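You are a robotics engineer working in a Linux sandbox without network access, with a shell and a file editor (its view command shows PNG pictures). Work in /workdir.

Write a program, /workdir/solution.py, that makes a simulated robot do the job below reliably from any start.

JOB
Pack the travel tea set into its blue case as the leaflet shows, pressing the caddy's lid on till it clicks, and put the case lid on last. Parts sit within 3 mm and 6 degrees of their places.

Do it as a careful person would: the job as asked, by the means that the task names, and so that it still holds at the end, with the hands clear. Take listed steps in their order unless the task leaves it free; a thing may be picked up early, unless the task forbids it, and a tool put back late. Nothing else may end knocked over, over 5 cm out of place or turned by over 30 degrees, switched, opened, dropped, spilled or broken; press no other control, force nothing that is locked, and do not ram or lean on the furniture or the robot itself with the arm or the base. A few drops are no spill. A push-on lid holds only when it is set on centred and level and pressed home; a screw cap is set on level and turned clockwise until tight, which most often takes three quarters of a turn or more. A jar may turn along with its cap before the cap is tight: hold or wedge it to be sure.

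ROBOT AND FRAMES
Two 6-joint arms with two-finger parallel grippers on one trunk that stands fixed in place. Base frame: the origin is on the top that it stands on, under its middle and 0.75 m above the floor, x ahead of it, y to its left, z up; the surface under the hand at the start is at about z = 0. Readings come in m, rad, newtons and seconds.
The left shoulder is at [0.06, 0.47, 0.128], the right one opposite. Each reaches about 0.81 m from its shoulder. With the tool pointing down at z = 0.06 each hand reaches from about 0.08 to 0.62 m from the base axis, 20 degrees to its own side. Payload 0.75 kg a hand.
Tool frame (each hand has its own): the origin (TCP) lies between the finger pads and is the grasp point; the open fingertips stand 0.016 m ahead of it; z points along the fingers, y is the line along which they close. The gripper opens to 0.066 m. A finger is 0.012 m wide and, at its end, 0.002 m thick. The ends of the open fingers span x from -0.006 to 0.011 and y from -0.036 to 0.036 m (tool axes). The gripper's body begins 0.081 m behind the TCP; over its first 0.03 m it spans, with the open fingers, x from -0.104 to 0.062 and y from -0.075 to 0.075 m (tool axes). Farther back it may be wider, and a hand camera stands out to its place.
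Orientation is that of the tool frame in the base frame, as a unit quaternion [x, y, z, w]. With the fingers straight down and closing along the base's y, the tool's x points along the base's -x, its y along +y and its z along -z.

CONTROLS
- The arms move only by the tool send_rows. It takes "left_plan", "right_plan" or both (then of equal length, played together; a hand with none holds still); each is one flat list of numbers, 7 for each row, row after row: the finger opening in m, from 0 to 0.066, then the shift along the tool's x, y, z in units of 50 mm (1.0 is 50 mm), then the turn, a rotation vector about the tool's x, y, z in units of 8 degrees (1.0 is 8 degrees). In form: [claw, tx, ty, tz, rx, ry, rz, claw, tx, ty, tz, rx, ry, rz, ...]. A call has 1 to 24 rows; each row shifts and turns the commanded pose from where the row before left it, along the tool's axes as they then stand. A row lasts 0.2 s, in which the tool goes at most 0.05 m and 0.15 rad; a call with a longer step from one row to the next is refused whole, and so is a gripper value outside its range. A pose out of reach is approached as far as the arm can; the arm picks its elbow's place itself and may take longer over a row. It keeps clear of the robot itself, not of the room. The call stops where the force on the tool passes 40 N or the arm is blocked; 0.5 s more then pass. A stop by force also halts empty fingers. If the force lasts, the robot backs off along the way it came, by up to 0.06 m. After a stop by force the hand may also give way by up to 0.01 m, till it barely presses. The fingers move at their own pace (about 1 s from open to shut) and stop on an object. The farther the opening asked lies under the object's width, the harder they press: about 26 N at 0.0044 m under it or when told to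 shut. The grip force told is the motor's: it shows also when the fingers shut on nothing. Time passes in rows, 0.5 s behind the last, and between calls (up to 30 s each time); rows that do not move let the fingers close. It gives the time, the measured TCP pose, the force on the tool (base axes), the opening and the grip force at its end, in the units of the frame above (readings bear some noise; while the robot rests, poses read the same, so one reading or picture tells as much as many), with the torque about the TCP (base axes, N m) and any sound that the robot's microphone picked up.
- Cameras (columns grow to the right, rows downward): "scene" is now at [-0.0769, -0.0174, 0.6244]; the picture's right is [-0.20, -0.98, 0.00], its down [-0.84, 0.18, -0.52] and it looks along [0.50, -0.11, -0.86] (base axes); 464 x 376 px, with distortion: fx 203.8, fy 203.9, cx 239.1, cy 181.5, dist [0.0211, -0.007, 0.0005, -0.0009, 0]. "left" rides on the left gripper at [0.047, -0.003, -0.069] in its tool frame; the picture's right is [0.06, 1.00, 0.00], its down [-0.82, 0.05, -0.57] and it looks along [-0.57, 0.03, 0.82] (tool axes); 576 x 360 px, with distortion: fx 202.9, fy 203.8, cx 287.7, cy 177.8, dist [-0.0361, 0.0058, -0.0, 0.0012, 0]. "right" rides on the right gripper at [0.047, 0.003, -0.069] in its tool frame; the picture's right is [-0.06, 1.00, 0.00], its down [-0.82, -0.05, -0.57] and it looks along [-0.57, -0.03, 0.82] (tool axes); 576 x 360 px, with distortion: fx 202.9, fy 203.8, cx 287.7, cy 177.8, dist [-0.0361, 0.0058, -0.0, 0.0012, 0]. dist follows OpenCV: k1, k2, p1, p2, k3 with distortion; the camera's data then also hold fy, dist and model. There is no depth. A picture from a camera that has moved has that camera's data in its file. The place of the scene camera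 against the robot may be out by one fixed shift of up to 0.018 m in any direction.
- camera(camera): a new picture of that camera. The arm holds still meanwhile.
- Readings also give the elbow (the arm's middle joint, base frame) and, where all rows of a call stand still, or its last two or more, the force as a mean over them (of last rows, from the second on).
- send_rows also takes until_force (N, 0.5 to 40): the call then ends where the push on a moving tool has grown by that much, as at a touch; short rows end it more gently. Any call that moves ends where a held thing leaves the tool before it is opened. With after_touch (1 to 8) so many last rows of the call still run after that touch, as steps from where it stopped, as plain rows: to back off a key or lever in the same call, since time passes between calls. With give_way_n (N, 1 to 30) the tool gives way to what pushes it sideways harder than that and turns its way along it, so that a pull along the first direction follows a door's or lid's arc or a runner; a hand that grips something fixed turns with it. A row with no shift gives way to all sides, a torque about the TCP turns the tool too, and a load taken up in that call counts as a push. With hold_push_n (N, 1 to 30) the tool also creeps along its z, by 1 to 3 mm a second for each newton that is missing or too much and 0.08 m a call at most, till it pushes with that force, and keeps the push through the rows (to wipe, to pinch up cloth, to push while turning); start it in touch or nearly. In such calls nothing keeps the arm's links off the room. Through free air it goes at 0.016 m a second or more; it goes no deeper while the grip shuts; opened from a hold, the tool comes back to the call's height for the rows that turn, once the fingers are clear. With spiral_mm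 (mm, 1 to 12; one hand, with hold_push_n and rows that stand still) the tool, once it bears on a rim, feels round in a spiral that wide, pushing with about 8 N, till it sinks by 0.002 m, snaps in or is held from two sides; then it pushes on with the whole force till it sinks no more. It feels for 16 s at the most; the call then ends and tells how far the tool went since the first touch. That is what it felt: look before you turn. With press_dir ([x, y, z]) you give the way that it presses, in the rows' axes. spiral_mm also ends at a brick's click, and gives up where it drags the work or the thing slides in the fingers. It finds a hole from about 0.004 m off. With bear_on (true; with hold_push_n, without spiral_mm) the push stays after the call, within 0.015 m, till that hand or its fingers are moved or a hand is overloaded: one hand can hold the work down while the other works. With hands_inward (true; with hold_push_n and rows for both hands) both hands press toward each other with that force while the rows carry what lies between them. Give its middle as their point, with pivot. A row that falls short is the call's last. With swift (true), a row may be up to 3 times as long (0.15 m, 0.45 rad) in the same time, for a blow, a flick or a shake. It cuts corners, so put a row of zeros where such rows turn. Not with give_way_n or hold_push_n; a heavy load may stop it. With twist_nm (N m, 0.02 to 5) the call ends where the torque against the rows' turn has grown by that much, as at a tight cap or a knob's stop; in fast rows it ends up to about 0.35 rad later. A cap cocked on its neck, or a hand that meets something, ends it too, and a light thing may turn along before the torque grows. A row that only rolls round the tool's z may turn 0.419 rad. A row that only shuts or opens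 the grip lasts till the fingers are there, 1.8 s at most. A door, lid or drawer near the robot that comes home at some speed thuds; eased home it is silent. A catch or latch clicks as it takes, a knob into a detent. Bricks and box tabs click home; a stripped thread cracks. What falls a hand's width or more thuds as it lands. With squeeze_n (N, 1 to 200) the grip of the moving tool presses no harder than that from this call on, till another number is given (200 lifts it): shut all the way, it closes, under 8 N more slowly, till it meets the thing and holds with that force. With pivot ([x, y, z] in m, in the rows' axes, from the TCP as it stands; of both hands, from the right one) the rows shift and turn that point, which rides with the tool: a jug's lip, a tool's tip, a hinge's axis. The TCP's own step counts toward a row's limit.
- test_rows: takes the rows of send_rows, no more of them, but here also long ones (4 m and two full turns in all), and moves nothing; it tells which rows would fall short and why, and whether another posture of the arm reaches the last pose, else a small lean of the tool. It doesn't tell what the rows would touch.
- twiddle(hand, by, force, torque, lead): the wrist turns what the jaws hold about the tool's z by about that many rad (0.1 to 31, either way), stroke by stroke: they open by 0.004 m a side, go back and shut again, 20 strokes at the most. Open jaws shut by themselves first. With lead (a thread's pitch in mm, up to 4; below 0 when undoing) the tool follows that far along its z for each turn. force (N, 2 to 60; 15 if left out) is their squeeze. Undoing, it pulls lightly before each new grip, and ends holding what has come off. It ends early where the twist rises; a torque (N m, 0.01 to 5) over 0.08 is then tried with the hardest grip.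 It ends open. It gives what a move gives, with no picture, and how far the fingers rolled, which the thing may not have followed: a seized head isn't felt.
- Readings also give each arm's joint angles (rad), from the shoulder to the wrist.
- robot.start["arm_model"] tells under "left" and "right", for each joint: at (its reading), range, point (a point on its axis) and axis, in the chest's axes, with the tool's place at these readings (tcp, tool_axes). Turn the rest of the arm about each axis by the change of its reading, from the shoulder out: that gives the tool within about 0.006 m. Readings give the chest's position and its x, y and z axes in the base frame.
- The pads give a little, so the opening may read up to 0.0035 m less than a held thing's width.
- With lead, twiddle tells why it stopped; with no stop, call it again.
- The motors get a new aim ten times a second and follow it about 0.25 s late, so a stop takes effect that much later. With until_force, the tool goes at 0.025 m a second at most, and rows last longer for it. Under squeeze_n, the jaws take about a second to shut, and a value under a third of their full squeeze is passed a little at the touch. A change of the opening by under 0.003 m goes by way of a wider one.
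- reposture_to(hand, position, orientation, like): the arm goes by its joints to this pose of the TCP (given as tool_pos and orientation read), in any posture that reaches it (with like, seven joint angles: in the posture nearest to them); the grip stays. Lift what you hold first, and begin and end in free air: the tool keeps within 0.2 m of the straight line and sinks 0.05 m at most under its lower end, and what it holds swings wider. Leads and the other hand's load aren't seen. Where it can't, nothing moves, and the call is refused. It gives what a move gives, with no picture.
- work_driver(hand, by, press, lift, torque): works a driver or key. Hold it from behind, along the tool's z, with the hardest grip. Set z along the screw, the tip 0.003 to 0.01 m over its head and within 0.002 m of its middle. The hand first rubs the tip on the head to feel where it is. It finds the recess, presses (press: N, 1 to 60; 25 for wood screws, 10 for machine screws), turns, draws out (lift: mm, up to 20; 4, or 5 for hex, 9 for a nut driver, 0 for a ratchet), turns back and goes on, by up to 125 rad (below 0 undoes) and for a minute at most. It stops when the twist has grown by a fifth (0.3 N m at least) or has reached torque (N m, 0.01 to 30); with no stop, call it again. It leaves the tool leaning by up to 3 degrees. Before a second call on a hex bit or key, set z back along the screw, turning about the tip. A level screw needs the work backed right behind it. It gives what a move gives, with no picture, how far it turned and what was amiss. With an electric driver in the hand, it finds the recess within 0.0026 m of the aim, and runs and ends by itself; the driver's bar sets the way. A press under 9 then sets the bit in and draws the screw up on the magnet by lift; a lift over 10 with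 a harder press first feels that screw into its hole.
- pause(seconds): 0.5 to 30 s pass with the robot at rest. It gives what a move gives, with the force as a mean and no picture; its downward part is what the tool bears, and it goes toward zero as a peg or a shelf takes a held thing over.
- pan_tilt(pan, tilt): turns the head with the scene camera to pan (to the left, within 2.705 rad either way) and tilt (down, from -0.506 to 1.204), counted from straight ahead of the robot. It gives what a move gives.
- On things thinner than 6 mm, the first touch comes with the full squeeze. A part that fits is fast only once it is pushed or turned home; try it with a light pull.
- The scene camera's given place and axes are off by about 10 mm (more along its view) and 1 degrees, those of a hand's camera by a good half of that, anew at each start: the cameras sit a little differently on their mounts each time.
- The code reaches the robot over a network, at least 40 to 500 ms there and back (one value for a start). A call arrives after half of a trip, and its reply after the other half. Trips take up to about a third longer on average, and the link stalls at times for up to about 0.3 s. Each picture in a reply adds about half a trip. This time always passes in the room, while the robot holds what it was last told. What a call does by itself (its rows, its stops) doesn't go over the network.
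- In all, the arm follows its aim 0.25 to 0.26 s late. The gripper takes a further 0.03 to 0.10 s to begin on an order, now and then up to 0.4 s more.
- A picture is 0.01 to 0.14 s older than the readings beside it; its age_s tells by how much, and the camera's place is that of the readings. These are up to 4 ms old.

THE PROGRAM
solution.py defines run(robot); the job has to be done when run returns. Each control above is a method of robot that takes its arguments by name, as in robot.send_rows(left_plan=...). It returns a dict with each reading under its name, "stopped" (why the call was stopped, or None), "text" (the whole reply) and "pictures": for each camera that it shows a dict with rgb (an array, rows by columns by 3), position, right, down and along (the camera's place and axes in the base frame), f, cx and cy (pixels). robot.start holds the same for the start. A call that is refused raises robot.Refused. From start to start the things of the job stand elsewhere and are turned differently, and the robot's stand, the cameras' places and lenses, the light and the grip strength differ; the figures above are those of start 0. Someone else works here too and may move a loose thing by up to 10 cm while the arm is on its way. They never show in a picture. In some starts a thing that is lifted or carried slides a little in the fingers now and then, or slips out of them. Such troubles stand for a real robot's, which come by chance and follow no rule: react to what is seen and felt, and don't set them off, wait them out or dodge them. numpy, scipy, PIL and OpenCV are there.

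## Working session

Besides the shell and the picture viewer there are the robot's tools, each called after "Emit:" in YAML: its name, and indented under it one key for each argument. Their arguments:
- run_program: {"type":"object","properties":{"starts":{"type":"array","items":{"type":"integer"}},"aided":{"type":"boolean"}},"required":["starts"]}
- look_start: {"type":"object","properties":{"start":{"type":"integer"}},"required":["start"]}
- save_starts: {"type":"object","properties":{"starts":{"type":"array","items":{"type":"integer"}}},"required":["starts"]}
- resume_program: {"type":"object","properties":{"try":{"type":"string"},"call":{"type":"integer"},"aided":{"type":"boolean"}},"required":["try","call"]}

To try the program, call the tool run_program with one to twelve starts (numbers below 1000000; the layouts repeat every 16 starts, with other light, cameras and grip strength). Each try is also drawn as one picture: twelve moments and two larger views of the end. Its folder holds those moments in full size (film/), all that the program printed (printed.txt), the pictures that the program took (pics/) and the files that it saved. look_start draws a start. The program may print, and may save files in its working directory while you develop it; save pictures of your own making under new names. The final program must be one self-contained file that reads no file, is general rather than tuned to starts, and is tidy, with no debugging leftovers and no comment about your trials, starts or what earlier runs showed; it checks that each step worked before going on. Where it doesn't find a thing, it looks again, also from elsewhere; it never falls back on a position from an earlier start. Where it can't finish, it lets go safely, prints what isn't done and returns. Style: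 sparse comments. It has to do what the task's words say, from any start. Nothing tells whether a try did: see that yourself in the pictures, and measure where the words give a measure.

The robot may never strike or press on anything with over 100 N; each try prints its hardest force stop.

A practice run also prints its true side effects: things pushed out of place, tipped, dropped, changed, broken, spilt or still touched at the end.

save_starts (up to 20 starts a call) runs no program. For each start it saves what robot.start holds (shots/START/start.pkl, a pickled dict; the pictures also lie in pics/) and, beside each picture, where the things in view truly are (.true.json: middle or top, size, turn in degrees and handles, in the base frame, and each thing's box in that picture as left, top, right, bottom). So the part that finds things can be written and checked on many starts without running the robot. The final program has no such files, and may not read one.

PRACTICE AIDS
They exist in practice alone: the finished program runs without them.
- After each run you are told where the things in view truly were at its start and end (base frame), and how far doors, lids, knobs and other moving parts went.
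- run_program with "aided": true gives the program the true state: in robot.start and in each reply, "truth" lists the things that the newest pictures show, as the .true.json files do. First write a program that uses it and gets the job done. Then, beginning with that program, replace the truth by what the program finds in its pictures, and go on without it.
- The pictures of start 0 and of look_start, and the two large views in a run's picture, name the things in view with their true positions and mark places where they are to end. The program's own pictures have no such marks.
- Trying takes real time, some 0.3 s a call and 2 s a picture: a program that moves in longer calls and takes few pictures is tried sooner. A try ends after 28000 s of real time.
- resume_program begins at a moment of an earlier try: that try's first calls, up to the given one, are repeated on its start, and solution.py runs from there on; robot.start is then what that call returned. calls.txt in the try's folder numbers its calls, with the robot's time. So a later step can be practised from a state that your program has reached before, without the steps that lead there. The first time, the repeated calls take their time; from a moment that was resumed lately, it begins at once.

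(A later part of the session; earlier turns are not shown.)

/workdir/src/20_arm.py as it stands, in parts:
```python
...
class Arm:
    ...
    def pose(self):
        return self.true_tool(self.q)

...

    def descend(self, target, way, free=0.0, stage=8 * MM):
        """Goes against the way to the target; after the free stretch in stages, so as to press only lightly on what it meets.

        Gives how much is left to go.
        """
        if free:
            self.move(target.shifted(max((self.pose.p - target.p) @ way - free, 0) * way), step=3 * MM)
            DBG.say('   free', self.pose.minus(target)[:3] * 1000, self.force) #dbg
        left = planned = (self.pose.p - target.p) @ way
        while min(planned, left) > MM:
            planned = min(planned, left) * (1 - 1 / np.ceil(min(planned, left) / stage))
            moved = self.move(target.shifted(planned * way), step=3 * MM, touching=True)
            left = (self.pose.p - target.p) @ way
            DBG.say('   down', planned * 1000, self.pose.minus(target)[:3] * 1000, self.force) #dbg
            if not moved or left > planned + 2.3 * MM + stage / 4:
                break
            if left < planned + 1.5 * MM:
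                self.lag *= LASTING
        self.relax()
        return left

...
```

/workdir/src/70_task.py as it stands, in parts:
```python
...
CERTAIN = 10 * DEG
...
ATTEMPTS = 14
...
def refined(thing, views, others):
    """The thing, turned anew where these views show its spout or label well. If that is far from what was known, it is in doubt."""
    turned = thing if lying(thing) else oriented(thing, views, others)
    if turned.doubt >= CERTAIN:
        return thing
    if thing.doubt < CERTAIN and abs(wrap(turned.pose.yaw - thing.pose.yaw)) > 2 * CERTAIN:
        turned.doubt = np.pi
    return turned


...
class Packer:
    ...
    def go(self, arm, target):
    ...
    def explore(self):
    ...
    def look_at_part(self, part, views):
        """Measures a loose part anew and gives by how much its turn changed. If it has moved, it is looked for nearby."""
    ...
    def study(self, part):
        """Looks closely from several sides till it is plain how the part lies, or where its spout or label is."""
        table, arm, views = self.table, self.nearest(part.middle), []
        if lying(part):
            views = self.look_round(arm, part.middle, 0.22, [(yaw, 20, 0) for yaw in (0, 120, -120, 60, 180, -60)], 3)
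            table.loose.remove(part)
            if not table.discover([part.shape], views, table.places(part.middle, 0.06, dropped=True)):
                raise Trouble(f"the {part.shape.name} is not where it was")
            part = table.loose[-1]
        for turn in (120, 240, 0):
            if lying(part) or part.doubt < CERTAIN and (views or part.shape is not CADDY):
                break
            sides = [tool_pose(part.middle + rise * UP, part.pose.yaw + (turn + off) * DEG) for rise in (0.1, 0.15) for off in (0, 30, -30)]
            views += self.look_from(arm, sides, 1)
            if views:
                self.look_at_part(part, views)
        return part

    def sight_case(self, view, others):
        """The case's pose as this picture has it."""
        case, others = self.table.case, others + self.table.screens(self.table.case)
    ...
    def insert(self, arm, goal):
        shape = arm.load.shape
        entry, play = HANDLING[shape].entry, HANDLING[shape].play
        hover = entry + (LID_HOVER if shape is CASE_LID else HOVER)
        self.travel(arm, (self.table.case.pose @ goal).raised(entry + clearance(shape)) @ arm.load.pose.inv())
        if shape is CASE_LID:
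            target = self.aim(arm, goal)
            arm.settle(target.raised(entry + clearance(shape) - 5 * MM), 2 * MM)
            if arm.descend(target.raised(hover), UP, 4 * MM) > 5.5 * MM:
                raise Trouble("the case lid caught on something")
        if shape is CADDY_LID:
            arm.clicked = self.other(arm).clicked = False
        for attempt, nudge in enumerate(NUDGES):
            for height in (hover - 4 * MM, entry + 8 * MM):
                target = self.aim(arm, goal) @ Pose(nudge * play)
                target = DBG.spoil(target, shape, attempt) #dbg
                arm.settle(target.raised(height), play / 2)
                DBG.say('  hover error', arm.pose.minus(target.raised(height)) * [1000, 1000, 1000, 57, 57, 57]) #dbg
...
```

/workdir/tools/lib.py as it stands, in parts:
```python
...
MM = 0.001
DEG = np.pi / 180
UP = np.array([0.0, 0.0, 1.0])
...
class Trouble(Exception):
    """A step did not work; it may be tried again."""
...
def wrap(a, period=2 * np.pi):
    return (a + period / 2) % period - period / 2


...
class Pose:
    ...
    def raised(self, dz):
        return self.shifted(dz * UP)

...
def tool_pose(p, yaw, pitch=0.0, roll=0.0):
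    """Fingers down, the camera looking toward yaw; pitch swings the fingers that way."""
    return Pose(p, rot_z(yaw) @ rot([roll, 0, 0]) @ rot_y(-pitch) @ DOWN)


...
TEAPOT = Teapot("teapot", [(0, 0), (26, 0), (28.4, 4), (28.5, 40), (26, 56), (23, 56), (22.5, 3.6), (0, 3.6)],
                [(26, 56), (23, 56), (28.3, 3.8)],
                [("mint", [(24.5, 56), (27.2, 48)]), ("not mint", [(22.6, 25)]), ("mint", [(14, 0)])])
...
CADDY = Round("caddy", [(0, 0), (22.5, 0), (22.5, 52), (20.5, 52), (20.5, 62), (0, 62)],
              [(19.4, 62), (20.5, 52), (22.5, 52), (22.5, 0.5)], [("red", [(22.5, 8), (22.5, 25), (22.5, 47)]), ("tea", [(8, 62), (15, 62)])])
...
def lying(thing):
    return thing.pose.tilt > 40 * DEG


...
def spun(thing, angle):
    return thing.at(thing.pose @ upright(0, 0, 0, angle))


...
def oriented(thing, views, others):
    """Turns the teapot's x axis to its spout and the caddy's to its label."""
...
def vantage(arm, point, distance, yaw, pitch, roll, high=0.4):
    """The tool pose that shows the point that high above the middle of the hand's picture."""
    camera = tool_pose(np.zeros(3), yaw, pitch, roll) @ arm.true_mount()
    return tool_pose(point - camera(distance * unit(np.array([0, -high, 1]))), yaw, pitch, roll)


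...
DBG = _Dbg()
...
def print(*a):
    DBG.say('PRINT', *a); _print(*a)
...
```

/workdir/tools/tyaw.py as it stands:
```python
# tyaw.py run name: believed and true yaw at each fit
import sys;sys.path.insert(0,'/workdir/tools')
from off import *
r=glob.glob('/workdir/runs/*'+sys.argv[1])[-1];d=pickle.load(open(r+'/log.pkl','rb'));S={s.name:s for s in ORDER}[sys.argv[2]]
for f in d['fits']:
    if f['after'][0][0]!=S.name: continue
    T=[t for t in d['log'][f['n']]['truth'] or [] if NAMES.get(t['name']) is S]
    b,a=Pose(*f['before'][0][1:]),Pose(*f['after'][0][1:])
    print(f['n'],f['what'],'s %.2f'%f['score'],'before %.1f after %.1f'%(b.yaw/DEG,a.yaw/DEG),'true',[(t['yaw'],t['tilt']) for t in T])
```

Emit:
run_program:
  starts: [1027,1030,1040,1044,1047,1048,1052,1054]
  aided: true

```text
start 1027: the program ran to its end; ended at 683 s after 551 calls; force stops 0; side effects: none; picture: runs/025_start1027/film.png
truly, at the start (base frame, m): green tea cup middle [0.259, 0.193, 0.029], turned 104.0 degrees; green tea cup middle [0.204, 0.101, 0.029], turned -104.0 degrees; green tea cup middle [0.14, -0.031, 0.025], turned -14.0 degrees; green tea cup middle [0.345, 0.335, 0.02], turned -63.0 degrees; green travel teapot middle [0.422, 0.208, 0.037], turned -14.0 degrees; steel tea strainer middle [0.385, 0.125, 0.033], turned -90.0 degrees; green teapot lid middle [0.137, 0.213, 0.018], turned -52.0 degrees; red tea caddy middle [0.312, 0.125, 0.04], turned -2.0 degrees; blue case lid middle [0.212, -0.301, 0.069], turned -16.0 degrees; gold caddy lid middle [0.22, 0.031, 0.017], turned -70.0 degrees; tea set case middle [0.35, -0.04, 0.023], turned -90.0 degrees; tea set work board middle [0.3, -0.07, 0.005], turned -90.0 degrees; tea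 set leaflet middle [0.552, -0.06, 0.133], turned -90.0 degrees; wooden bead middle [0.238, 0.324, 0.021], turned 16.0 degrees; wooden bead middle [0.245, 0.338, 0.021], turned 141.0 degrees; wooden bead middle [0.223, 0.33, 0.021], turned -7.0 degrees
truly, at the end (base frame, m): blue case lid middle [0.35, -0.041, 0.087], turned -90.0 degrees; case lid middle [0.224, 0.374, 0.029], turned to -0.0 degrees (shut 0.0, open 170.0); bead case middle [0.224, 0.374, 0.021], turned -111.0 degrees; wooden bead middle [0.223, 0.33, 0.021], turned -7.0 degrees; wooden bead middle [0.238, 0.324, 0.021], turned 16.0 degrees; upper notebook cover middle [0.273, 0.412, 0.014], turned to -0.0 degrees (shut 0.0, open 178.0); notebook middle [0.273, 0.412, 0.01], turned -66.0 degrees; lower notebook cover middle [0.271, 0.41, 0.007], turned to -0.0 degrees (shut 0.0, open 178.0); notebook middle [0.271, 0.41, 0.003], turned -67.0 degrees; scribble pad middle [0.245, -0.5, 0.004], turned -98.0 degrees; tissue roll middle [0.409, 0.482, 0.05], turned -82.0 degrees; marker cap middle [0.484, 0.414, 0.06], turned -168.0 degrees; marker cap middle [0.5, 0.42, 0.05], turned -160.0 degrees; blue jumbo whiteboard marker middle [0.489, 0.366, 0.043], turned -168.0 degrees; plastic spatula middle [0.479, 0.357, 0.033], turned -149.0 degrees; blue pocket whiteboard marker middle [0.505, 0.378, 0.039], turned -160.0 degrees
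truly, parts that move: case lid turns from 0 (shut) to 170 (open) degrees: -0 at the start, -0 to -0 on the way, -0 at the end; upper notebook cover turns from 0 (shut) to 178 (open) degrees: -0 at the start, -0 to -0 on the way, -0 at the end; lower notebook cover turns from 0 (shut) to 178 (open) degrees: -0 at the start, -0 to -0 on the way, -0 at the end
the teapot slipped out of the fingers
the case lid caught on something
The tea set is packed.
real 1502 s, cpu 87 s, 97 pictures, 454 calls, t=683

start 1030: the program ran to its end; ended at 635 s after 507 calls; force stops 0; side effects: none; picture: runs/025_start1030/film.png
truly, at the start (base frame, m): green tea cup middle [0.223, -0.003, 0.029], turned 151.0 degrees; green tea cup middle [0.17, 0.075, 0.029], turned 130.0 degrees; green tea cup middle [0.065, -0.079, 0.02], turned 175.0 degrees; green tea cup middle [0.267, 0.076, 0.029], turned -20.0 degrees; green travel teapot middle [0.385, 0.148, 0.037], turned -90.0 degrees; steel tea strainer middle [0.307, 0.163, 0.033], turned -142.0 degrees; green teapot lid middle [0.056, 0.146, 0.014], turned 70.0 degrees; red tea caddy middle [0.132, -0.053, 0.035], turned -159.0 degrees; blue case lid middle [0.314, -0.414, 0.069], turned 60.0 degrees; gold caddy lid middle [0.235, -0.186, 0.017], turned 2.0 degrees; tea set case middle [0.35, -0.09, 0.023], turned -90.0 degrees; tea set work board middle [0.3, -0.12, 0.005], turned -90.0 degrees; tea set leaflet middle [0.552, -0.11, 0.133], turned -90.0 degrees; wooden bead middle [0.243, 0.23, 0.021], turned 10.0 degrees; wooden bead middle [0.251, 0.243, 0.021], turned 135.0 degrees; wooden bead middle [0.229, 0.237, 0.021], turned -14.0 degrees
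truly, at the end (base frame, m): blue case lid middle [0.351, -0.09, 0.087], turned 90.0 degrees; case lid middle [0.234, 0.281, 0.029], turned to -0.0 degrees (shut 0.0, open 170.0); upper notebook cover middle [0.287, 0.313, 0.014], turned to -0.0 degrees (shut 0.0, open 178.0); bead case middle [0.234, 0.281, 0.021], turned -117.0 degrees; notebook middle [0.287, 0.313, 0.01], turned -72.0 degrees; wooden bead middle [0.195, 0.271, 0.021], turned 35.0 degrees; lower notebook cover middle [0.286, 0.311, 0.007], turned to -0.0 degrees (shut 0.0, open 178.0); notebook middle [0.286, 0.311, 0.003], turned -73.0 degrees; wooden bead middle [0.186, 0.258, 0.021], turned -90.0 degrees; tissue roll middle [0.409, 0.432, 0.05], turned -82.0 degrees; scribble pad middle [0.245, -0.55, 0.004], turned -98.0 degrees; marker cap middle [0.484, 0.364, 0.06], turned -168.0 degrees; blue jumbo whiteboard marker middle [0.489, 0.316, 0.043], turned -168.0 degrees; plastic spatula middle [0.479, 0.307, 0.033], turned -149.0 degrees; marker cap middle [0.481, 0.32, 0.013], turned -89.0 degrees; marker cap middle [0.479, 0.301, 0.017], turned -87.0 degrees
truly, parts that move: case lid turns from 0 (shut) to 170 (open) degrees: -0 at the start, -0 to -0 on the way, -0 at the end; upper notebook cover turns from 0 (shut) to 178 (open) degrees: -0 at the start, -0 to -0 on the way, -0 at the end; lower notebook cover turns from 0 (shut) to 178 (open) degrees: -0 at the start, -0 to -0 on the way, -0 at the end; binder clip lever turns from 0 (shut) to 38 (open) degrees: -0 at the start, -0 to -0 on the way, -0 at the end
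the teapot lid does not sit right
The tea set is packed.
real 1432 s, cpu 83 s, 93 pictures, 414 calls, t=635

start 1040: the program ran to its end; ended at 835 s after 521 calls; force stops 0; side effects: none; picture: runs/025_start1040/film.png
truly, at the start (base frame, m): green tea cup middle [0.225, 0.119, 0.029], turned -165.0 degrees; green tea cup middle [0.095, 0.165, 0.02], turned 20.0 degrees; green tea cup middle [0.162, 0.027, 0.029], turned 161.0 degrees; green tea cup middle [0.378, 0.29, 0.02], turned 39.0 degrees; green travel teapot middle [0.385, 0.198, 0.037], turned -90.0 degrees; steel tea strainer middle [0.385, 0.125, 0.033], turned -90.0 degrees; green teapot lid middle [0.3, 0.205, 0.023], turned -90.0 degrees; red tea caddy middle [0.413, -0.193, 0.04], turned 172.0 degrees; blue case lid middle [0.255, -0.351, 0.069], turned 149.0 degrees; gold caddy lid middle [0.212, -0.078, 0.017], turned -132.0 degrees; tea set case middle [0.35, -0.04, 0.023], turned -90.0 degrees; tea set work board middle [0.3, -0.07, 0.005], turned -90.0 degrees; wooden bead middle [0.251, 0.293, 0.021], turned 135.0 degrees; wooden bead middle [0.257, 0.307, 0.021], turned -100.0 degrees; tea set leaflet middle [0.552, -0.06, 0.133], turned -90.0 degrees; wooden bead middle [0.242, 0.314, 0.021], turned -125.0 degrees
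truly, at the end (base frame, m): blue case lid middle [0.35, -0.04, 0.087], turned 90.0 degrees; case lid middle [0.234, 0.331, 0.029], turned to -0.0 degrees (shut 0.0, open 170.0); bead case middle [0.234, 0.331, 0.021], turned -117.0 degrees; upper notebook cover middle [0.287, 0.364, 0.014], turned to -0.0 degrees (shut 0.0, open 178.0); notebook middle [0.287, 0.364, 0.01], turned -72.0 degrees; lower notebook cover middle [0.285, 0.362, 0.007], turned to -0.0 degrees (shut 0.0, open 178.0); notebook middle [0.285, 0.362, 0.003], turned -73.0 degrees; scribble pad middle [0.245, -0.5, 0.004], turned -98.0 degrees; tissue roll middle [0.409, 0.482, 0.05], turned -82.0 degrees; marker cap middle [0.484, 0.414, 0.06], turned -168.0 degrees; marker cap middle [0.5, 0.42, 0.05], turned -160.0 degrees; blue jumbo whiteboard marker middle [0.489, 0.366, 0.043], turned -168.0 degrees; plastic spatula middle [0.479, 0.357, 0.033], turned -149.0 degrees; marker cap middle [0.479, 0.351, 0.017], turned -87.0 degrees; marker cap middle [0.481, 0.37, 0.013], turned -89.0 degrees; blue pocket whiteboard marker middle [0.505, 0.378, 0.039], turned -160.0 degrees
truly, parts that move: case lid turns from 0 (shut) to 170 (open) degrees: -0 at the start, -0 to -0 on the way, -0 at the end; upper notebook cover turns from 0 (shut) to 178 (open) degrees: -0 at the start, -0 to -0 on the way, -0 at the end; lower notebook cover turns from 0 (shut) to 178 (open) degrees: -0 at the start, -0 to -0 on the way, -0 at the end; binder clip lever turns from 0 (shut) to 38 (open) degrees: -0 at the start, -0 to -0 on the way, -0 at the end
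the case lid caught on something
The tea set is packed.
real 1652 s, cpu 82 s, 95 pictures, 426 calls, t=835

start 1044: the program ran to its end; ended at 642 s after 504 calls; force stops 0; side effects: none; picture: runs/025_start1044/film.png
truly, at the start (base frame, m): green tea cup middle [0.315, 0.119, 0.029], turned 88.0 degrees; green tea cup middle [0.215, 0.125, 0.029], turned -90.0 degrees; green tea cup middle [0.223, 0.024, 0.029], turned 83.0 degrees; green tea cup middle [0.278, 0.182, 0.029], turned -16.0 degrees; green travel teapot middle [0.398, 0.239, 0.037], turned 2.0 degrees; steel tea strainer middle [0.378, 0.157, 0.033], turned 176.0 degrees; green teapot lid middle [0.138, 0.155, 0.018], turned -72.0 degrees; red tea caddy middle [0.202, -0.108, 0.04], turned -74.0 degrees; blue case lid middle [0.256, -0.358, 0.069], turned 121.0 degrees; gold caddy lid middle [0.083, -0.092, 0.008], turned -88.0 degrees; tea set case middle [0.35, -0.04, 0.023], turned -90.0 degrees; tea set work board middle [0.3, -0.07, 0.005], turned -90.0 degrees; case lid middle [0.234, 0.331, 0.029], turned to -0.0 degrees (shut 0.0, open 170.0); bead case middle [0.234, 0.331, 0.021], turned -117.0 degrees; upper notebook cover middle [0.287, 0.363, 0.014], turned to -0.0 degrees (shut 0.0, open 178.0); blue jumbo whiteboard marker middle [0.489, 0.366, 0.043], turned -168.0 degrees
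truly, at the end (base frame, m): blue case lid middle [0.35, -0.04, 0.087], turned -90.0 degrees; case lid middle [0.234, 0.331, 0.029], turned to -0.0 degrees (shut 0.0, open 170.0); bead case middle [0.234, 0.331, 0.021], turned -117.0 degrees; upper notebook cover middle [0.287, 0.363, 0.014], turned to -0.0 degrees (shut 0.0, open 178.0); notebook middle [0.287, 0.363, 0.01], turned -72.0 degrees; lower notebook cover middle [0.286, 0.361, 0.007], turned to -0.0 degrees (shut 0.0, open 178.0); notebook middle [0.286, 0.361, 0.003], turned -73.0 degrees; scribble pad middle [0.245, -0.5, 0.004], turned -98.0 degrees; tissue roll middle [0.409, 0.482, 0.05], turned -82.0 degrees; marker cap middle [0.484, 0.414, 0.06], turned -168.0 degrees; marker cap middle [0.5, 0.42, 0.05], turned -160.0 degrees; blue jumbo whiteboard marker middle [0.489, 0.366, 0.043], turned -168.0 degrees; plastic spatula middle [0.479, 0.357, 0.033], turned -149.0 degrees; marker cap middle [0.479, 0.351, 0.017], turned -87.0 degrees; marker cap middle [0.481, 0.37, 0.013], turned -89.0 degrees; blue pocket whiteboard marker middle [0.505, 0.378, 0.039], turned -160.0 degrees
truly, parts that move: case lid turns from 0 (shut) to 170 (open) degrees: -0 at the start, -0 to -0 on the way, -0 at the end; upper notebook cover turns from 0 (shut) to 178 (open) degrees: -0 at the start, -0 to -0 on the way, -0 at the end; lower notebook cover turns from 0 (shut) to 178 (open) degrees: -0 at the start, -0 to -0 on the way, -0 at the end
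the case lid caught on something
The tea set is packed.
real 1415 s, cpu 83 s, 91 pictures, 413 calls, t=642

start 1047: the program ran to its end; ended at 646 s after 491 calls; force stops 0; side effects: none; picture: runs/025_start1047/film.png
truly, at the start (base frame, m): green tea cup middle [0.284, 0.2, 0.029], turned -142.0 degrees; green tea cup middle [0.134, -0.175, 0.024], turned 118.0 degrees; green tea cup middle [0.214, 0.101, 0.029], turned 13.0 degrees; green tea cup middle [0.11, 0.225, 0.02], turned 144.0 degrees; green travel teapot middle [0.4, 0.211, 0.037], turned 57.0 degrees; steel tea strainer middle [0.375, 0.114, 0.033], turned -99.0 degrees; green teapot lid middle [0.142, -0.003, 0.019], turned -160.0 degrees; red tea caddy middle [0.233, -0.091, 0.04], turned -61.0 degrees; blue case lid middle [0.312, -0.311, 0.069], turned -36.0 degrees; gold caddy lid middle [0.132, 0.142, 0.008], turned 91.0 degrees; wooden bead middle [0.251, 0.293, 0.021], turned 135.0 degrees; wooden bead middle [0.243, 0.28, 0.021], turned 10.0 degrees; wooden bead middle [0.257, 0.307, 0.021], turned -100.0 degrees; wooden bead middle [0.238, 0.3, 0.021], turned 109.0 degrees; wooden bead middle [0.229, 0.287, 0.021], turned -14.0 degrees; wooden bead middle [0.242, 0.314, 0.021], turned -125.0 degrees
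truly, at the end (base frame, m): blue case lid middle [0.351, -0.04, 0.087], turned -90.0 degrees; case lid middle [0.234, 0.331, 0.029], turned to -0.0 degrees (shut 0.0, open 170.0); bead case middle [0.234, 0.331, 0.021], turned -117.0 degrees; wooden bead middle [0.195, 0.321, 0.021], turned 35.0 degrees; upper notebook cover middle [0.287, 0.363, 0.014], turned to -0.0 degrees (shut 0.0, open 178.0); notebook middle [0.287, 0.363, 0.01], turned -72.0 degrees; lower notebook cover middle [0.286, 0.361, 0.007], turned to -0.0 degrees (shut 0.0, open 178.0); notebook middle [0.286, 0.361, 0.003], turned -73.0 degrees; scribble pad middle [0.245, -0.5, 0.004], turned -98.0 degrees; tissue roll middle [0.409, 0.482, 0.05], turned -82.0 degrees; marker cap middle [0.484, 0.414, 0.06], turned -168.0 degrees; marker cap middle [0.5, 0.42, 0.05], turned -160.0 degrees; blue jumbo whiteboard marker middle [0.489, 0.366, 0.043], turned -168.0 degrees; plastic spatula middle [0.479, 0.357, 0.033], turned -149.0 degrees; marker cap middle [0.479, 0.351, 0.017], turned -87.0 degrees; marker cap middle [0.481, 0.37, 0.013], turned -89.0 degrees
truly, parts that move: case lid turns from 0 (shut) to 170 (open) degrees: -0 at the start, -0 to -0 on the way, -0 at the end; upper notebook cover turns from 0 (shut) to 178 (open) degrees: -0 at the start, -0 to -0 on the way, -0 at the end; lower notebook cover turns from 0 (shut) to 178 (open) degrees: -0 at the start, -0 to -0 on the way, -0 at the end; binder clip lever turns from 0 (shut) to 38 (open) degrees: -0 at the start, -0 to -0 on the way, -0 at the end
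the case lid caught on something
The tea set is packed.
real 1425 s, cpu 87 s, 89 pictures, 402 calls, t=646

start 1048: the program ran to its end; ended at 640 s after 464 calls; force stops 0; side effects: none; picture: runs/025_start1048/film.png
truly, at the start (base frame, m): green tea cup middle [0.346, 0.329, 0.02], turned -34.0 degrees; green tea cup middle [0.144, 0.055, 0.026], turned -12.0 degrees; green tea cup middle [0.215, 0.095, 0.029], turned -90.0 degrees; green tea cup middle [0.14, -0.045, 0.025], turned -117.0 degrees; green travel teapot middle [0.385, 0.248, 0.037], turned -90.0 degrees; steel tea strainer middle [0.385, 0.175, 0.033], turned -90.0 degrees; green teapot lid middle [0.281, 0.184, 0.023], turned -154.0 degrees; red tea caddy middle [0.103, 0.197, 0.022], turned -98.0 degrees; blue case lid middle [0.298, -0.269, 0.069], turned 112.0 degrees; gold caddy lid middle [0.223, 0.013, 0.017], turned 115.0 degrees; tea set case middle [0.35, 0.01, 0.023], turned -90.0 degrees; tea set work board middle [0.3, -0.02, 0.005], turned -90.0 degrees; tea set leaflet middle [0.552, -0.01, 0.133], turned -90.0 degrees; wooden bead middle [0.243, 0.33, 0.021], turned 10.0 degrees; wooden bead middle [0.251, 0.343, 0.021], turned 135.0 degrees; wooden bead middle [0.257, 0.357, 0.021], turned -100.0 degrees
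truly, at the end (base frame, m): blue case lid middle [0.351, 0.01, 0.087], turned -90.0 degrees; case lid middle [0.234, 0.381, 0.029], turned to -0.0 degrees (shut 0.0, open 170.0); bead case middle [0.234, 0.381, 0.021], turned -117.0 degrees; upper notebook cover middle [0.287, 0.413, 0.014], turned to -0.0 degrees (shut 0.0, open 178.0); notebook middle [0.287, 0.413, 0.01], turned -72.0 degrees; lower notebook cover middle [0.286, 0.411, 0.007], turned to -0.0 degrees (shut 0.0, open 178.0); notebook middle [0.286, 0.411, 0.003], turned -73.0 degrees; scribble pad middle [0.245, -0.45, 0.004], turned -98.0 degrees; tissue roll middle [0.409, 0.532, 0.05], turned -82.0 degrees; marker cap middle [0.484, 0.464, 0.06], turned -168.0 degrees; plastic spatula middle [0.479, 0.407, 0.033], turned -149.0 degrees; blue jumbo whiteboard marker middle [0.489, 0.416, 0.043], turned -168.0 degrees; marker cap middle [0.479, 0.401, 0.017], turned -87.0 degrees; marker cap middle [0.5, 0.47, 0.05], turned -160.0 degrees; marker cap middle [0.481, 0.42, 0.013], turned -89.0 degrees; blue pocket whiteboard marker middle [0.505, 0.428, 0.039], turned -160.0 degrees
truly, parts that move: case lid turns from 0 (shut) to 170 (open) degrees: -0 at the start, -0 to -0 on the way, -0 at the end; upper notebook cover turns from 0 (shut) to 178 (open) degrees: -0 at the start, -0 to -0 on the way, -0 at the end; lower notebook cover turns from 0 (shut) to 178 (open) degrees: -0 at the start, -0 to -0 on the way, -0 at the end; binder clip lever turns from 0 (shut) to 38 (open) degrees: -0 at the start, -0 to -0 on the way, -0 at the end
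The tea set is packed.
real 1410 s, cpu 107 s, 90 pictures, 374 calls, t=640

start 1052: the program ran to its end; ended at 618 s after 455 calls; force stops 0; side effects: none; picture: runs/025_start1052/film.png
truly, at the start (base frame, m): green tea cup middle [0.23, 0.195, 0.029], turned 35.0 degrees; green tea cup middle [0.141, 0.049, 0.025], turned -42.0 degrees; green tea cup middle [0.137, 0.133, 0.024], turned 58.0 degrees; green tea cup middle [0.359, 0.111, 0.029], turned 169.0 degrees; green travel teapot middle [0.456, 0.208, 0.035], turned 162.0 degrees; steel tea strainer middle [0.086, -0.095, 0.024], turned 9.0 degrees; green teapot lid middle [0.35, 0.258, 0.02], turned 168.0 degrees; red tea caddy middle [0.358, -0.205, 0.04], turned -13.0 degrees; blue case lid middle [0.316, -0.357, 0.069], turned 163.0 degrees; gold caddy lid middle [0.234, -0.103, 0.017], turned -2.0 degrees; tea set case middle [0.35, -0.04, 0.023], turned -90.0 degrees; tea set work board middle [0.3, -0.07, 0.005], turned -90.0 degrees; tea set leaflet middle [0.552, -0.06, 0.133], turned -90.0 degrees; wooden bead middle [0.257, 0.307, 0.021], turned -100.0 degrees; wooden bead middle [0.251, 0.293, 0.021], turned 135.0 degrees; case lid middle [0.234, 0.331, 0.029], turned to -0.0 degrees (shut 0.0, open 170.0)
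truly, at the end (base frame, m): blue case lid middle [0.35, -0.04, 0.087], turned -90.0 degrees; case lid middle [0.234, 0.331, 0.029], turned to -0.0 degrees (shut 0.0, open 170.0); bead case middle [0.234, 0.331, 0.021], turned -117.0 degrees; wooden bead middle [0.195, 0.321, 0.021], turned 35.0 degrees; upper notebook cover middle [0.287, 0.363, 0.014], turned to -0.0 degrees (shut 0.0, open 178.0); notebook middle [0.287, 0.363, 0.01], turned -72.0 degrees; lower notebook cover middle [0.286, 0.361, 0.007], turned to -0.0 degrees (shut 0.0, open 178.0); notebook middle [0.286, 0.361, 0.003], turned -73.0 degrees; scribble pad middle [0.245, -0.5, 0.004], turned -98.0 degrees; tissue roll middle [0.409, 0.482, 0.05], turned -82.0 degrees; marker cap middle [0.484, 0.414, 0.06], turned -168.0 degrees; marker cap middle [0.5, 0.42, 0.05], turned -160.0 degrees; blue jumbo whiteboard marker middle [0.489, 0.366, 0.043], turned -168.0 degrees; plastic spatula middle [0.479, 0.357, 0.033], turned -149.0 degrees; marker cap middle [0.479, 0.351, 0.017], turned -87.0 degrees; marker cap middle [0.481, 0.37, 0.013], turned -89.0 degrees
truly, parts that move: case lid turns from 0 (shut) to 170 (open) degrees: -0 at the start, -0 to -0 on the way, -0 at the end; upper notebook cover turns from 0 (shut) to 178 (open) degrees: -0 at the start, -0 to -0 on the way, -0 at the end; round key a slides from 0 (shut) to 1 (open) mm: -0 at the start, -0 to -0 on the way, -0 at the end; lower notebook cover turns from 0 (shut) to 178 (open) degrees: -0 at the start, -0 to -0 on the way, -0 at the end
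The tea set is packed.
real 1393 s, cpu 96 s, 82 pictures, 373 calls, t=618

start 1054: the program ran to its end; ended at 621 s after 465 calls; force stops 0; side effects: none; picture: runs/025_start1054/film.png
truly, at the start (base frame, m): green tea cup middle [0.285, 0.198, 0.029], turned 56.0 degrees; green tea cup middle [0.215, 0.125, 0.029], turned -90.0 degrees; green tea cup middle [0.228, -0.048, 0.029], turned -132.0 degrees; green tea cup middle [0.134, 0.033, 0.024], turned 123.0 degrees; green travel teapot middle [0.38, 0.221, 0.037], turned -102.0 degrees; steel tea strainer middle [0.387, 0.113, 0.033], turned 81.0 degrees; green teapot lid middle [0.126, 0.124, 0.014], turned 85.0 degrees; red tea caddy middle [0.093, -0.127, 0.031], turned -74.0 degrees; blue case lid middle [0.27, -0.304, 0.069], turned 147.0 degrees; gold caddy lid middle [0.215, -0.12, 0.017], turned -90.0 degrees; tea set case middle [0.35, -0.04, 0.023], turned -90.0 degrees; tea set work board middle [0.3, -0.07, 0.005], turned -90.0 degrees; tea set leaflet middle [0.552, -0.06, 0.133], turned -90.0 degrees; wooden bead middle [0.243, 0.28, 0.021], turned 10.0 degrees; wooden bead middle [0.251, 0.293, 0.021], turned 135.0 degrees; wooden bead middle [0.229, 0.287, 0.021], turned -14.0 degrees
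truly, at the end (base frame, m): blue case lid middle [0.35, -0.04, 0.087], turned 90.0 degrees; case lid middle [0.234, 0.331, 0.029], turned to -0.0 degrees (shut 0.0, open 170.0); wooden bead middle [0.228, 0.321, 0.021], turned -150.0 degrees; bead case middle [0.234, 0.331, 0.021], turned -117.0 degrees; wooden bead middle [0.223, 0.307, 0.021], turned 85.0 degrees; upper notebook cover middle [0.287, 0.363, 0.014], turned to -0.0 degrees (shut 0.0, open 178.0); wooden bead middle [0.238, 0.3, 0.021], turned 109.0 degrees; notebook middle [0.287, 0.363, 0.01], turned -72.0 degrees; wooden bead middle [0.229, 0.287, 0.021], turned -14.0 degrees; lower notebook cover middle [0.286, 0.361, 0.007], turned to -0.0 degrees (shut 0.0, open 178.0); wooden bead middle [0.243, 0.28, 0.021], turned 10.0 degrees; notebook middle [0.286, 0.361, 0.003], turned -73.0 degrees; scribble pad middle [0.245, -0.5, 0.004], turned -98.0 degrees; tissue roll middle [0.409, 0.482, 0.05], turned -82.0 degrees; marker cap middle [0.484, 0.414, 0.06], turned -168.0 degrees; marker cap middle [0.5, 0.42, 0.05], turned -160.0 degrees
truly, parts that move: case lid turns from 0 (shut) to 170 (open) degrees: -0 at the start, -0 to -0 on the way, -0 at the end; upper notebook cover turns from 0 (shut) to 178 (open) degrees: -0 at the start, -0 to -0 on the way, -0 at the end; lower notebook cover turns from 0 (shut) to 178 (open) degrees: -0 at the start, -0 to -0 on the way, -0 at the end
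the caddy is turned otherwise than it seemed
The tea set is packed.
real 1375 s, cpu 83 s, 89 pictures, 376 calls, t=621
```

```bash
cd /workdir; for s in 1027 1040 1044 1047; do echo == $s; grep -B9 "caught on" runs/025_start$s/debug.txt | cut -c1-150; done; echo; for s in 1030 1048 1052 1054; do echo == $s; grep -A60 "PLAN case lid" runs/025_start$s/debug.txt | grep -A5 -m1 "watch" | tail -4 | cut -c1-150; done; python3 tools/verify.py 025 | cut -c1-220
```

```text
== 1027
 581   #83 case case s=0.52 n=518 [-0.1  0.1  1.0] [-0.1  0.2  0.0]
 584    free [-0.4  0.8 72.9] [11.6 15.1  5.5]
 585    down 65.58 [-1.2 -0.4 65.1] [11.9 15.7  4.6]
 587    down 57.86 [-1.0 -0.5 58.8] [11.2 14.7  3.6]
 588    down 50.63 [-1.8 -0.5 54.2] [5.3 9.4 2.1]
 589    down 43.40 [-1.1  0.5 41.2] [ 9.5 15.3  3.6]
 590    down 34.37 [-0.5  0.3 35.7] [ 9.2 14.5  3.0]
 592    down 27.49 [-0.1 -1.1 27.3] [ 9.2 13.9  2.7]
 593    down 20.44 [ 1.7 -1.7 26.8] [4.9 7.0 1.3]
 593 PRINT the case lid caught on something
== 1040
 673   #75 hand case lid s=0.52 n=21 [ 0.2  0.3 -0.1] [ 0.0 -0.1  0.1] [ 1.9 -0.3 -2.4]
 673   low None
 680   #76 hand case lid s=0.53 n=22 [-0.2  0.0  0.1] [ 0.1 -0.0  0.1] [ 1.9 -0.1 -2.5]
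 680   #77 watch case lid s=0.68 n=76 [-0.3 -0.2  0.3] [ 0.1  0.6 -0.0]
 680   #77 case case s=0.47 n=468 [ 0.2 -0.2  1.1] [0.0 0.1 0.1]
 684    free [ 1.5 -0.2 74.2] [11.6 15.2  5.6]
 686    down 66.77 [ 0.6  0.0 66.2] [11.1 14.7  4.1]
 688    down 58.84 [-0.7 -0.4 58.6] [ 8.3 11.6  3.2]
 689    down 51.27 [-0.7 -0.3 57.9] [3.3 5.0 0.7]
 690 PRINT the case lid caught on something
== 1044
 522   grasp error [ 0.2 -0.1 -1.5] width 8.60 29.70
 524   #75 hand case lid s=0.46 n=23 [ 0.2 -1.6 -3.6] [-8.4 -4.2 -0.3] [10.9  0.1  1.5]
 524   low None
 532   #76 hand case lid s=0.43 n=22 [-0.2  0.0 -0.3] [-0.2  0.2  0.1] [10.7  0.2  1.8]
 532   #77 watch case lid s=0.66 n=81 [0.8 8.0 1.6] [0.0 0.4 0.1]
 532   #77 case case s=0.49 n=472 [0.2 0.2 1.0] [-0.1  0.1 -0.0]
 537    free [ 0.2  1.4 72.5] [11.6 17.3  6.4]
 538    down 65.27 [-0.5 -0.9 65.1] [-4.6 -5.9 -3.2]
 540    down 57.89 [-0.2 -2.5 65.2] [-3.9 -7.7 -6.3]
 540 PRINT the case lid caught on something
== 1047
 534   #73 hand case lid s=0.54 n=22 [-0.0 -0.0  0.4] [-0.1  0.3 -0.2] [ 1.4 -0.2 -2.5]
 534   low None
 540   #74 hand case lid s=0.50 n=20 [-0.1 -0.0 -0.0] [-0.1 -0.0 -0.2] [ 1.4 -0.1 -2.4]
 540   #75 watch case lid s=0.69 n=95 [-1.9 -0.1 -1.3] [ 0.2  0.7 -0.5]
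 540   #75 case case s=0.46 n=450 [-0.3  0.2 -0.4] [0.2 0.3 0.1]
 543    free [ 0.1 -1.3 73.9] [12.1 16.2  6.7]
 545    down 66.52 [ 0.1 -0.4 68.1] [11.0 15.3  5.3]
 546    down 59.13 [-0.1 -0.3 59.5] [10.8 16.7  5.2]
 547    down 51.74 [ 0.1 -0.7 56.1] [ 9.2 12.3  5.1]
 548 PRINT the case lid caught on something

== 1030
 596    free [ 1.4  0.3 72.9] [10.3 14.3  4.4]
 598    down 65.61 [ 1.4  0.0 67.7] [ 8.3 12.0  3.6]
 599    down 58.32 [ 1.2 -0.2 60.9] [10.0 13.0  4.0]
 600    down 51.03 [ 0.8 -0.0 51.5] [10.7 12.7  3.1]
== 1048
 600    free [-0.3  0.2 74.9] [12.6 17.1  5.9]
 601    down 67.38 [ 1.1 -1.2 68.2] [12.5 16.0  5.6]
 603    down 59.90 [-0.2  0.6 58.8] [13.8 16.2  4.1]
 604    down 51.44 [-0.6  0.1 50.8] [10.3 13.0  3.3]
== 1052
 577    free [-1.3  0.2 75.1] [11.6 16.7  5.3]
 578    down 67.62 [-0.5 -0.3 70.3] [ 8.5 11.9  3.7]
 580    down 60.10 [-0.6 -0.7 60.5] [11.1 15.4  4.7]
 581    down 52.59 [-0.2  0.2 52.1] [10.9 15.0  4.1]
== 1054
 577    free [ 0.2  0.6 74.4] [11.4 14.5  5.1]
 579    down 67.00 [-1.9  1.1 67.2] [11.4 14.0  4.5]
 580    down 59.56 [ 0.5 -0.3 60.4] [7.7 9.8 2.0]
 581    down 52.11 [ 0.3 -0.7 51.6] [11.7 13.2  4.3]
25_start1027 case -90.0 lid(1,0,0) cup(1,1,0) cup(0,-1,0) cup(1,-1,0) cup(0,-1,0) lid(-1,-0,0) teap(1,-1,0 y-89) cadd(1,0,0 y-92) stra(-0,-0,0)
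25_start1030 case -90.0 lid(1,1,0) cup(-0,1,0) cup(0,-0,0) cup(0,-1,0) cup(1,1,0) lid(-0,-2,0) teap(1,0,0 y-88) cadd(1,1,0 y-90) stra(-0,-1,0)
25_start1040 case -90.0 lid(1,0,0) cup(-1,-0,0) cup(0,-1,0) cup(0,1,0) cup(1,1,0) lid(-0,-0,0) teap(1,0,0 y-90) cadd(1,0,0 y-90) stra(-0,-1,0)
25_start1044 case -90.0 lid(-0,1,0) cup(1,1,0) cup(0,-1,0) cup(1,-0,0) cup(1,0,0) lid(-2,-1,0) teap(-1,-1,0 y-89) cadd(-0,1,0 y-89) stra(-1,-1,0)
25_start1047 case -90.0 lid(-0,1,0) cup(-1,-0,0) cup(0,-0,0) cup(-1,-0,0) cup(0,1,0) lid(-0,-0,0) teap(-0,0,0 y-89) cadd(-0,1,0 y-93) stra(-0,-0,0)
25_start1048 case -90.0 lid(-0,0,0) cup(-1,-0,0) cup(0,-0,0) cup(-1,-1,0) cup(0,0,0) lid(-1,1,0) teap(-0,0,0 y-90) cadd(-0,0,0 y57) stra(-0,1,0)
25_start1052 case -90.0 lid(1,1,0) cup(1,1,0) cup(1,-0,0) cup(2,-0,0) cup(1,0,0) lid(-0,-0,0) teap(-0,-1,0 y-90) cadd(1,1,0 y-90) stra(-1,-0,0)
25_start1054 case -90.0 lid(1,1,0) cup(1,1,0) cup(0,1,0) cup(0,1,0) cup(1,1,0) lid(1,1,0) teap(1,1,0 y-90) cadd(1,1,0 y-88) stra(-0,1,0)
```

```bash
cd /workdir && python3 tools/tyaw.py 025_start1048 caddy; grep -n "PLAN caddy at\|discover\|PRINT" runs/025_start1048/debug.txt | cut -c1-170; python3 tools/tyaw.py 019_start40 caddy | tail -9;  python3 tools/tyaw.py 024_start1032 caddy | tail -12; python3 tools/tyaw.py 025_start1054 caddy | head -5
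```

```text
59 look s 0.62 before -8.4 after -8.8 true [(-98.0, 90)]
60 look s 0.65 before -8.8 after -8.7 true [(-98.0, 90)]
61 hand s 0.55 before -8.2 after -8.5 true [(-99.0, 90)]
62 hand s 0.53 before 135.4 after 135.4 true [(12.0, 2)]
63 look s 0.60 before 134.9 after 134.9 true [(12.0, 0)]
64 look s 0.64 before 134.9 after 134.9 true [(12.0, 0)]
65 look s 0.58 before 134.9 after 134.9 true [(12.0, 0)]
66 look s 0.63 before 134.9 after 134.9 true [(12.0, 0)]
67 look s 0.67 before 134.9 after 134.9 true [(12.0, 0)]
68 hand s 0.63 before 134.9 after 134.9 true [(12.0, 0)]
69 hand s 0.63 before -179.5 after -179.5 true [(58.0, 0)]
70 hand s 0.59 before 179.8 after 179.8 true [(57.0, 0)]
71 set s 0.58 before 179.6 after 179.6 true [(57.0, 0)]
4:  76   discover cup:0.59 cup:0.55 cup:0.52 teapot lid:0.50 caddy lid:0.50 cup:0.47 teapot:0.46 strainer:0.46 caddy:0.44
219: 405   discover caddy:0.45 [137.3 190.9  21.8]
220: 405 PLAN caddy at [137.3 190.9  21.8] tilt 89 left cost 12.6 pitch 30 yaw -8->135 RELAY
240: 478 PLAN caddy at [201.1 -82.2   7.8] tilt 0 right cost 0.0 pitch 0 yaw 0->45 direct
349: 640 PRINT The tea set is packed.
350: 640 PRINT real 1410 s, cpu 107 s, 90 pictures, 374 calls, t=640
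89 look s 0.54 before 149.6 after 149.6 true [(27.0, 0)]
90 look s 0.54 before 149.6 after 149.6 true [(27.0, 0)]
91 look s 0.57 before 149.6 after 149.6 true [(27.0, 0)]
92 look s 0.59 before 149.6 after 149.6 true [(27.0, 0)]
93 look s 0.62 before 149.6 after 149.6 true [(27.0, 0)]
94 hand s 0.61 before 149.4 after 149.4 true [(26.0, 0)]
95 hand s 0.59 before 180.0 after 180.0 true [(57.0, 1)]
96 hand s 0.64 before 179.6 after 179.6 true [(57.0, 1)]
97 set s 0.52 before 179.6 after 179.6 true [(57.0, 0)]
59 look s 0.58 before -8.1 after -9.1 true [(-98.0, 90)]
60 look s 0.60 before -9.1 after -9.8 true [(-98.0, 90)]
61 hand s 0.50 before -9.4 after -7.0 true [(-99.0, 89)]
62 hand s 0.63 before 135.2 after 135.2 true [(12.0, 8)]
63 look s 0.52 before 134.7 after 134.7 true [(10.0, 0)]
64 look s 0.52 before 134.7 after 134.7 true [(10.0, 0)]
65 look s 0.50 before -80.3 after -80.3 true [(10.0, 0)]
66 look s 0.52 before -79.3 after -79.3 true [(10.0, 0)]
67 hand s 0.50 before -80.5 after -78.5 true [(9.0, 0)]
68 hand s 0.66 before 179.6 after 179.6 true [(-93.0, 0)]
69 hand s 0.66 before -179.9 after -179.9 true [(-92.0, 1)]
70 set s 0.51 before -179.9 after 179.1 true [(-92.0, 0)]
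60 look s 0.50 before -126.0 after -126.0 true [(-74.0, 0)]
61 look s 0.56 before -126.0 after -126.0 true [(-74.0, 0)]
62 look s 0.56 before -126.0 after -126.0 true [(-74.0, 0)]
63 look s 0.64 before -126.0 after -126.0 true [(-74.0, 0)]
64 look s 0.52 before -163.0 after -163.0 true [(-74.0, 0)]
```

```bash
cd /workdir && python3 - <<'EOF'
def sub(f,a,b):
    s=open(f).read();assert s.count(a)==1,(f,a,s.count(a));open(f,'w').write(s.replace(a,b))
T='src/70_task.py'
sub(T,'''    """The thing, turned anew where these views show its spout or label well. If that is far from what was known, it is in doubt."""
    turned = thing if lying(thing) else oriented(thing, views, others)
    if turned.doubt >= CERTAIN:
''','''    """The thing, turned anew where these views tell of its spout or label. If they go against what was sure, it is in doubt."""
    turned = thing if lying(thing) else oriented(thing, views, others)
    if turned.doubt >= max(CERTAIN, thing.doubt):
''')
sub(T,'for turn in (120, 240, 0):','for turn in (120, 240, 90):')
sub(T,'''            sides = [tool_pose(part.middle + rise * UP, part.pose.yaw + (turn + off) * DEG) for rise in (0.1, 0.15) for off in (0, 30, -30)]
''','''            sides = [vantage(arm, part.middle, distance, part.pose.yaw + (turn + off) * DEG, pitch * DEG, 0, 0.2)
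                     for distance, pitch in ((0.18, 18), (0.21, 10), (0.2, -5)) for off in (0, 25, -25)]
''')
sub(T,'''                self.look_at_part(part, views)
        return part
''','''                self.look_at_part(part, views)
        if part.doubt >= CERTAIN and not lying(part) and self.attempts[len(table.packed)] < ATTEMPTS / 2:
            raise Trouble(f"it is not plain how the {part.shape.name} is turned")
        return part
''')
sub(T,'''            if arm.descend(target.raised(hover), UP, 4 * MM) > 5.5 * MM:
''','''            if arm.descend(target.raised(hover), UP, 4 * MM, give=9 * MM) > 12 * MM:
''')
sub('src/20_arm.py','def descend(self, target, way, free=0.0, stage=8 * MM):','def descend(self, target, way, free=0.0, stage=8 * MM, give=2.3 * MM):')
sub('src/20_arm.py','left > planned + 2.3 * MM + stage / 4','left > planned + give + stage / 4')
sub('src/20_arm.py','''        Gives how much is left to go.
''','''        It stops where it lags by more than the give, and tells how much is left to go.
''')
EOF
cat > tools/hook_study.py <<'EOF'

def _run(robot):
    pk = Packer(robot); pk.explore(); T = pk.table; rng = np.random.default_rng(int(pk.arms[0].q[0] * 1e4) % 1000); out = []
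    for shape in (CADDY, CADDY, CADDY, CADDY, TEAPOT, TEAPOT):
        part = next((t for t in T.loose if t.shape is shape and not lying(t)), None)
        if not part: continue
        part.pose = spun(part, rng.uniform(0, 7)).pose; part.doubt = np.pi; n = len(DBG.log); k = ''
        for _ in range(3):
            try: part = pk.study(next(t for t in T.loose if t.shape is shape)); break
            except Trouble as e: k += '!' if 'plain' in str(e) else '?'
        tr = [t for t in DBG.truth if t['name'] == {CADDY: 'red tea caddy', TEAPOT: 'green travel teapot'}[shape]]
        out.append('%s %s~%.0f v%d%s' % (shape.name[:3], '%.0f' % (wrap(part.pose.yaw - (tr[0]['yaw'] - 90 * (shape is CADDY)) * DEG) / DEG) if tr else '-', part.doubt / DEG, len(DBG.log) - n, k))
    print(' | '.join(out))
EOF
python3 tools/build.py dev tools/hook_study.py
```

```text
(no output)
```

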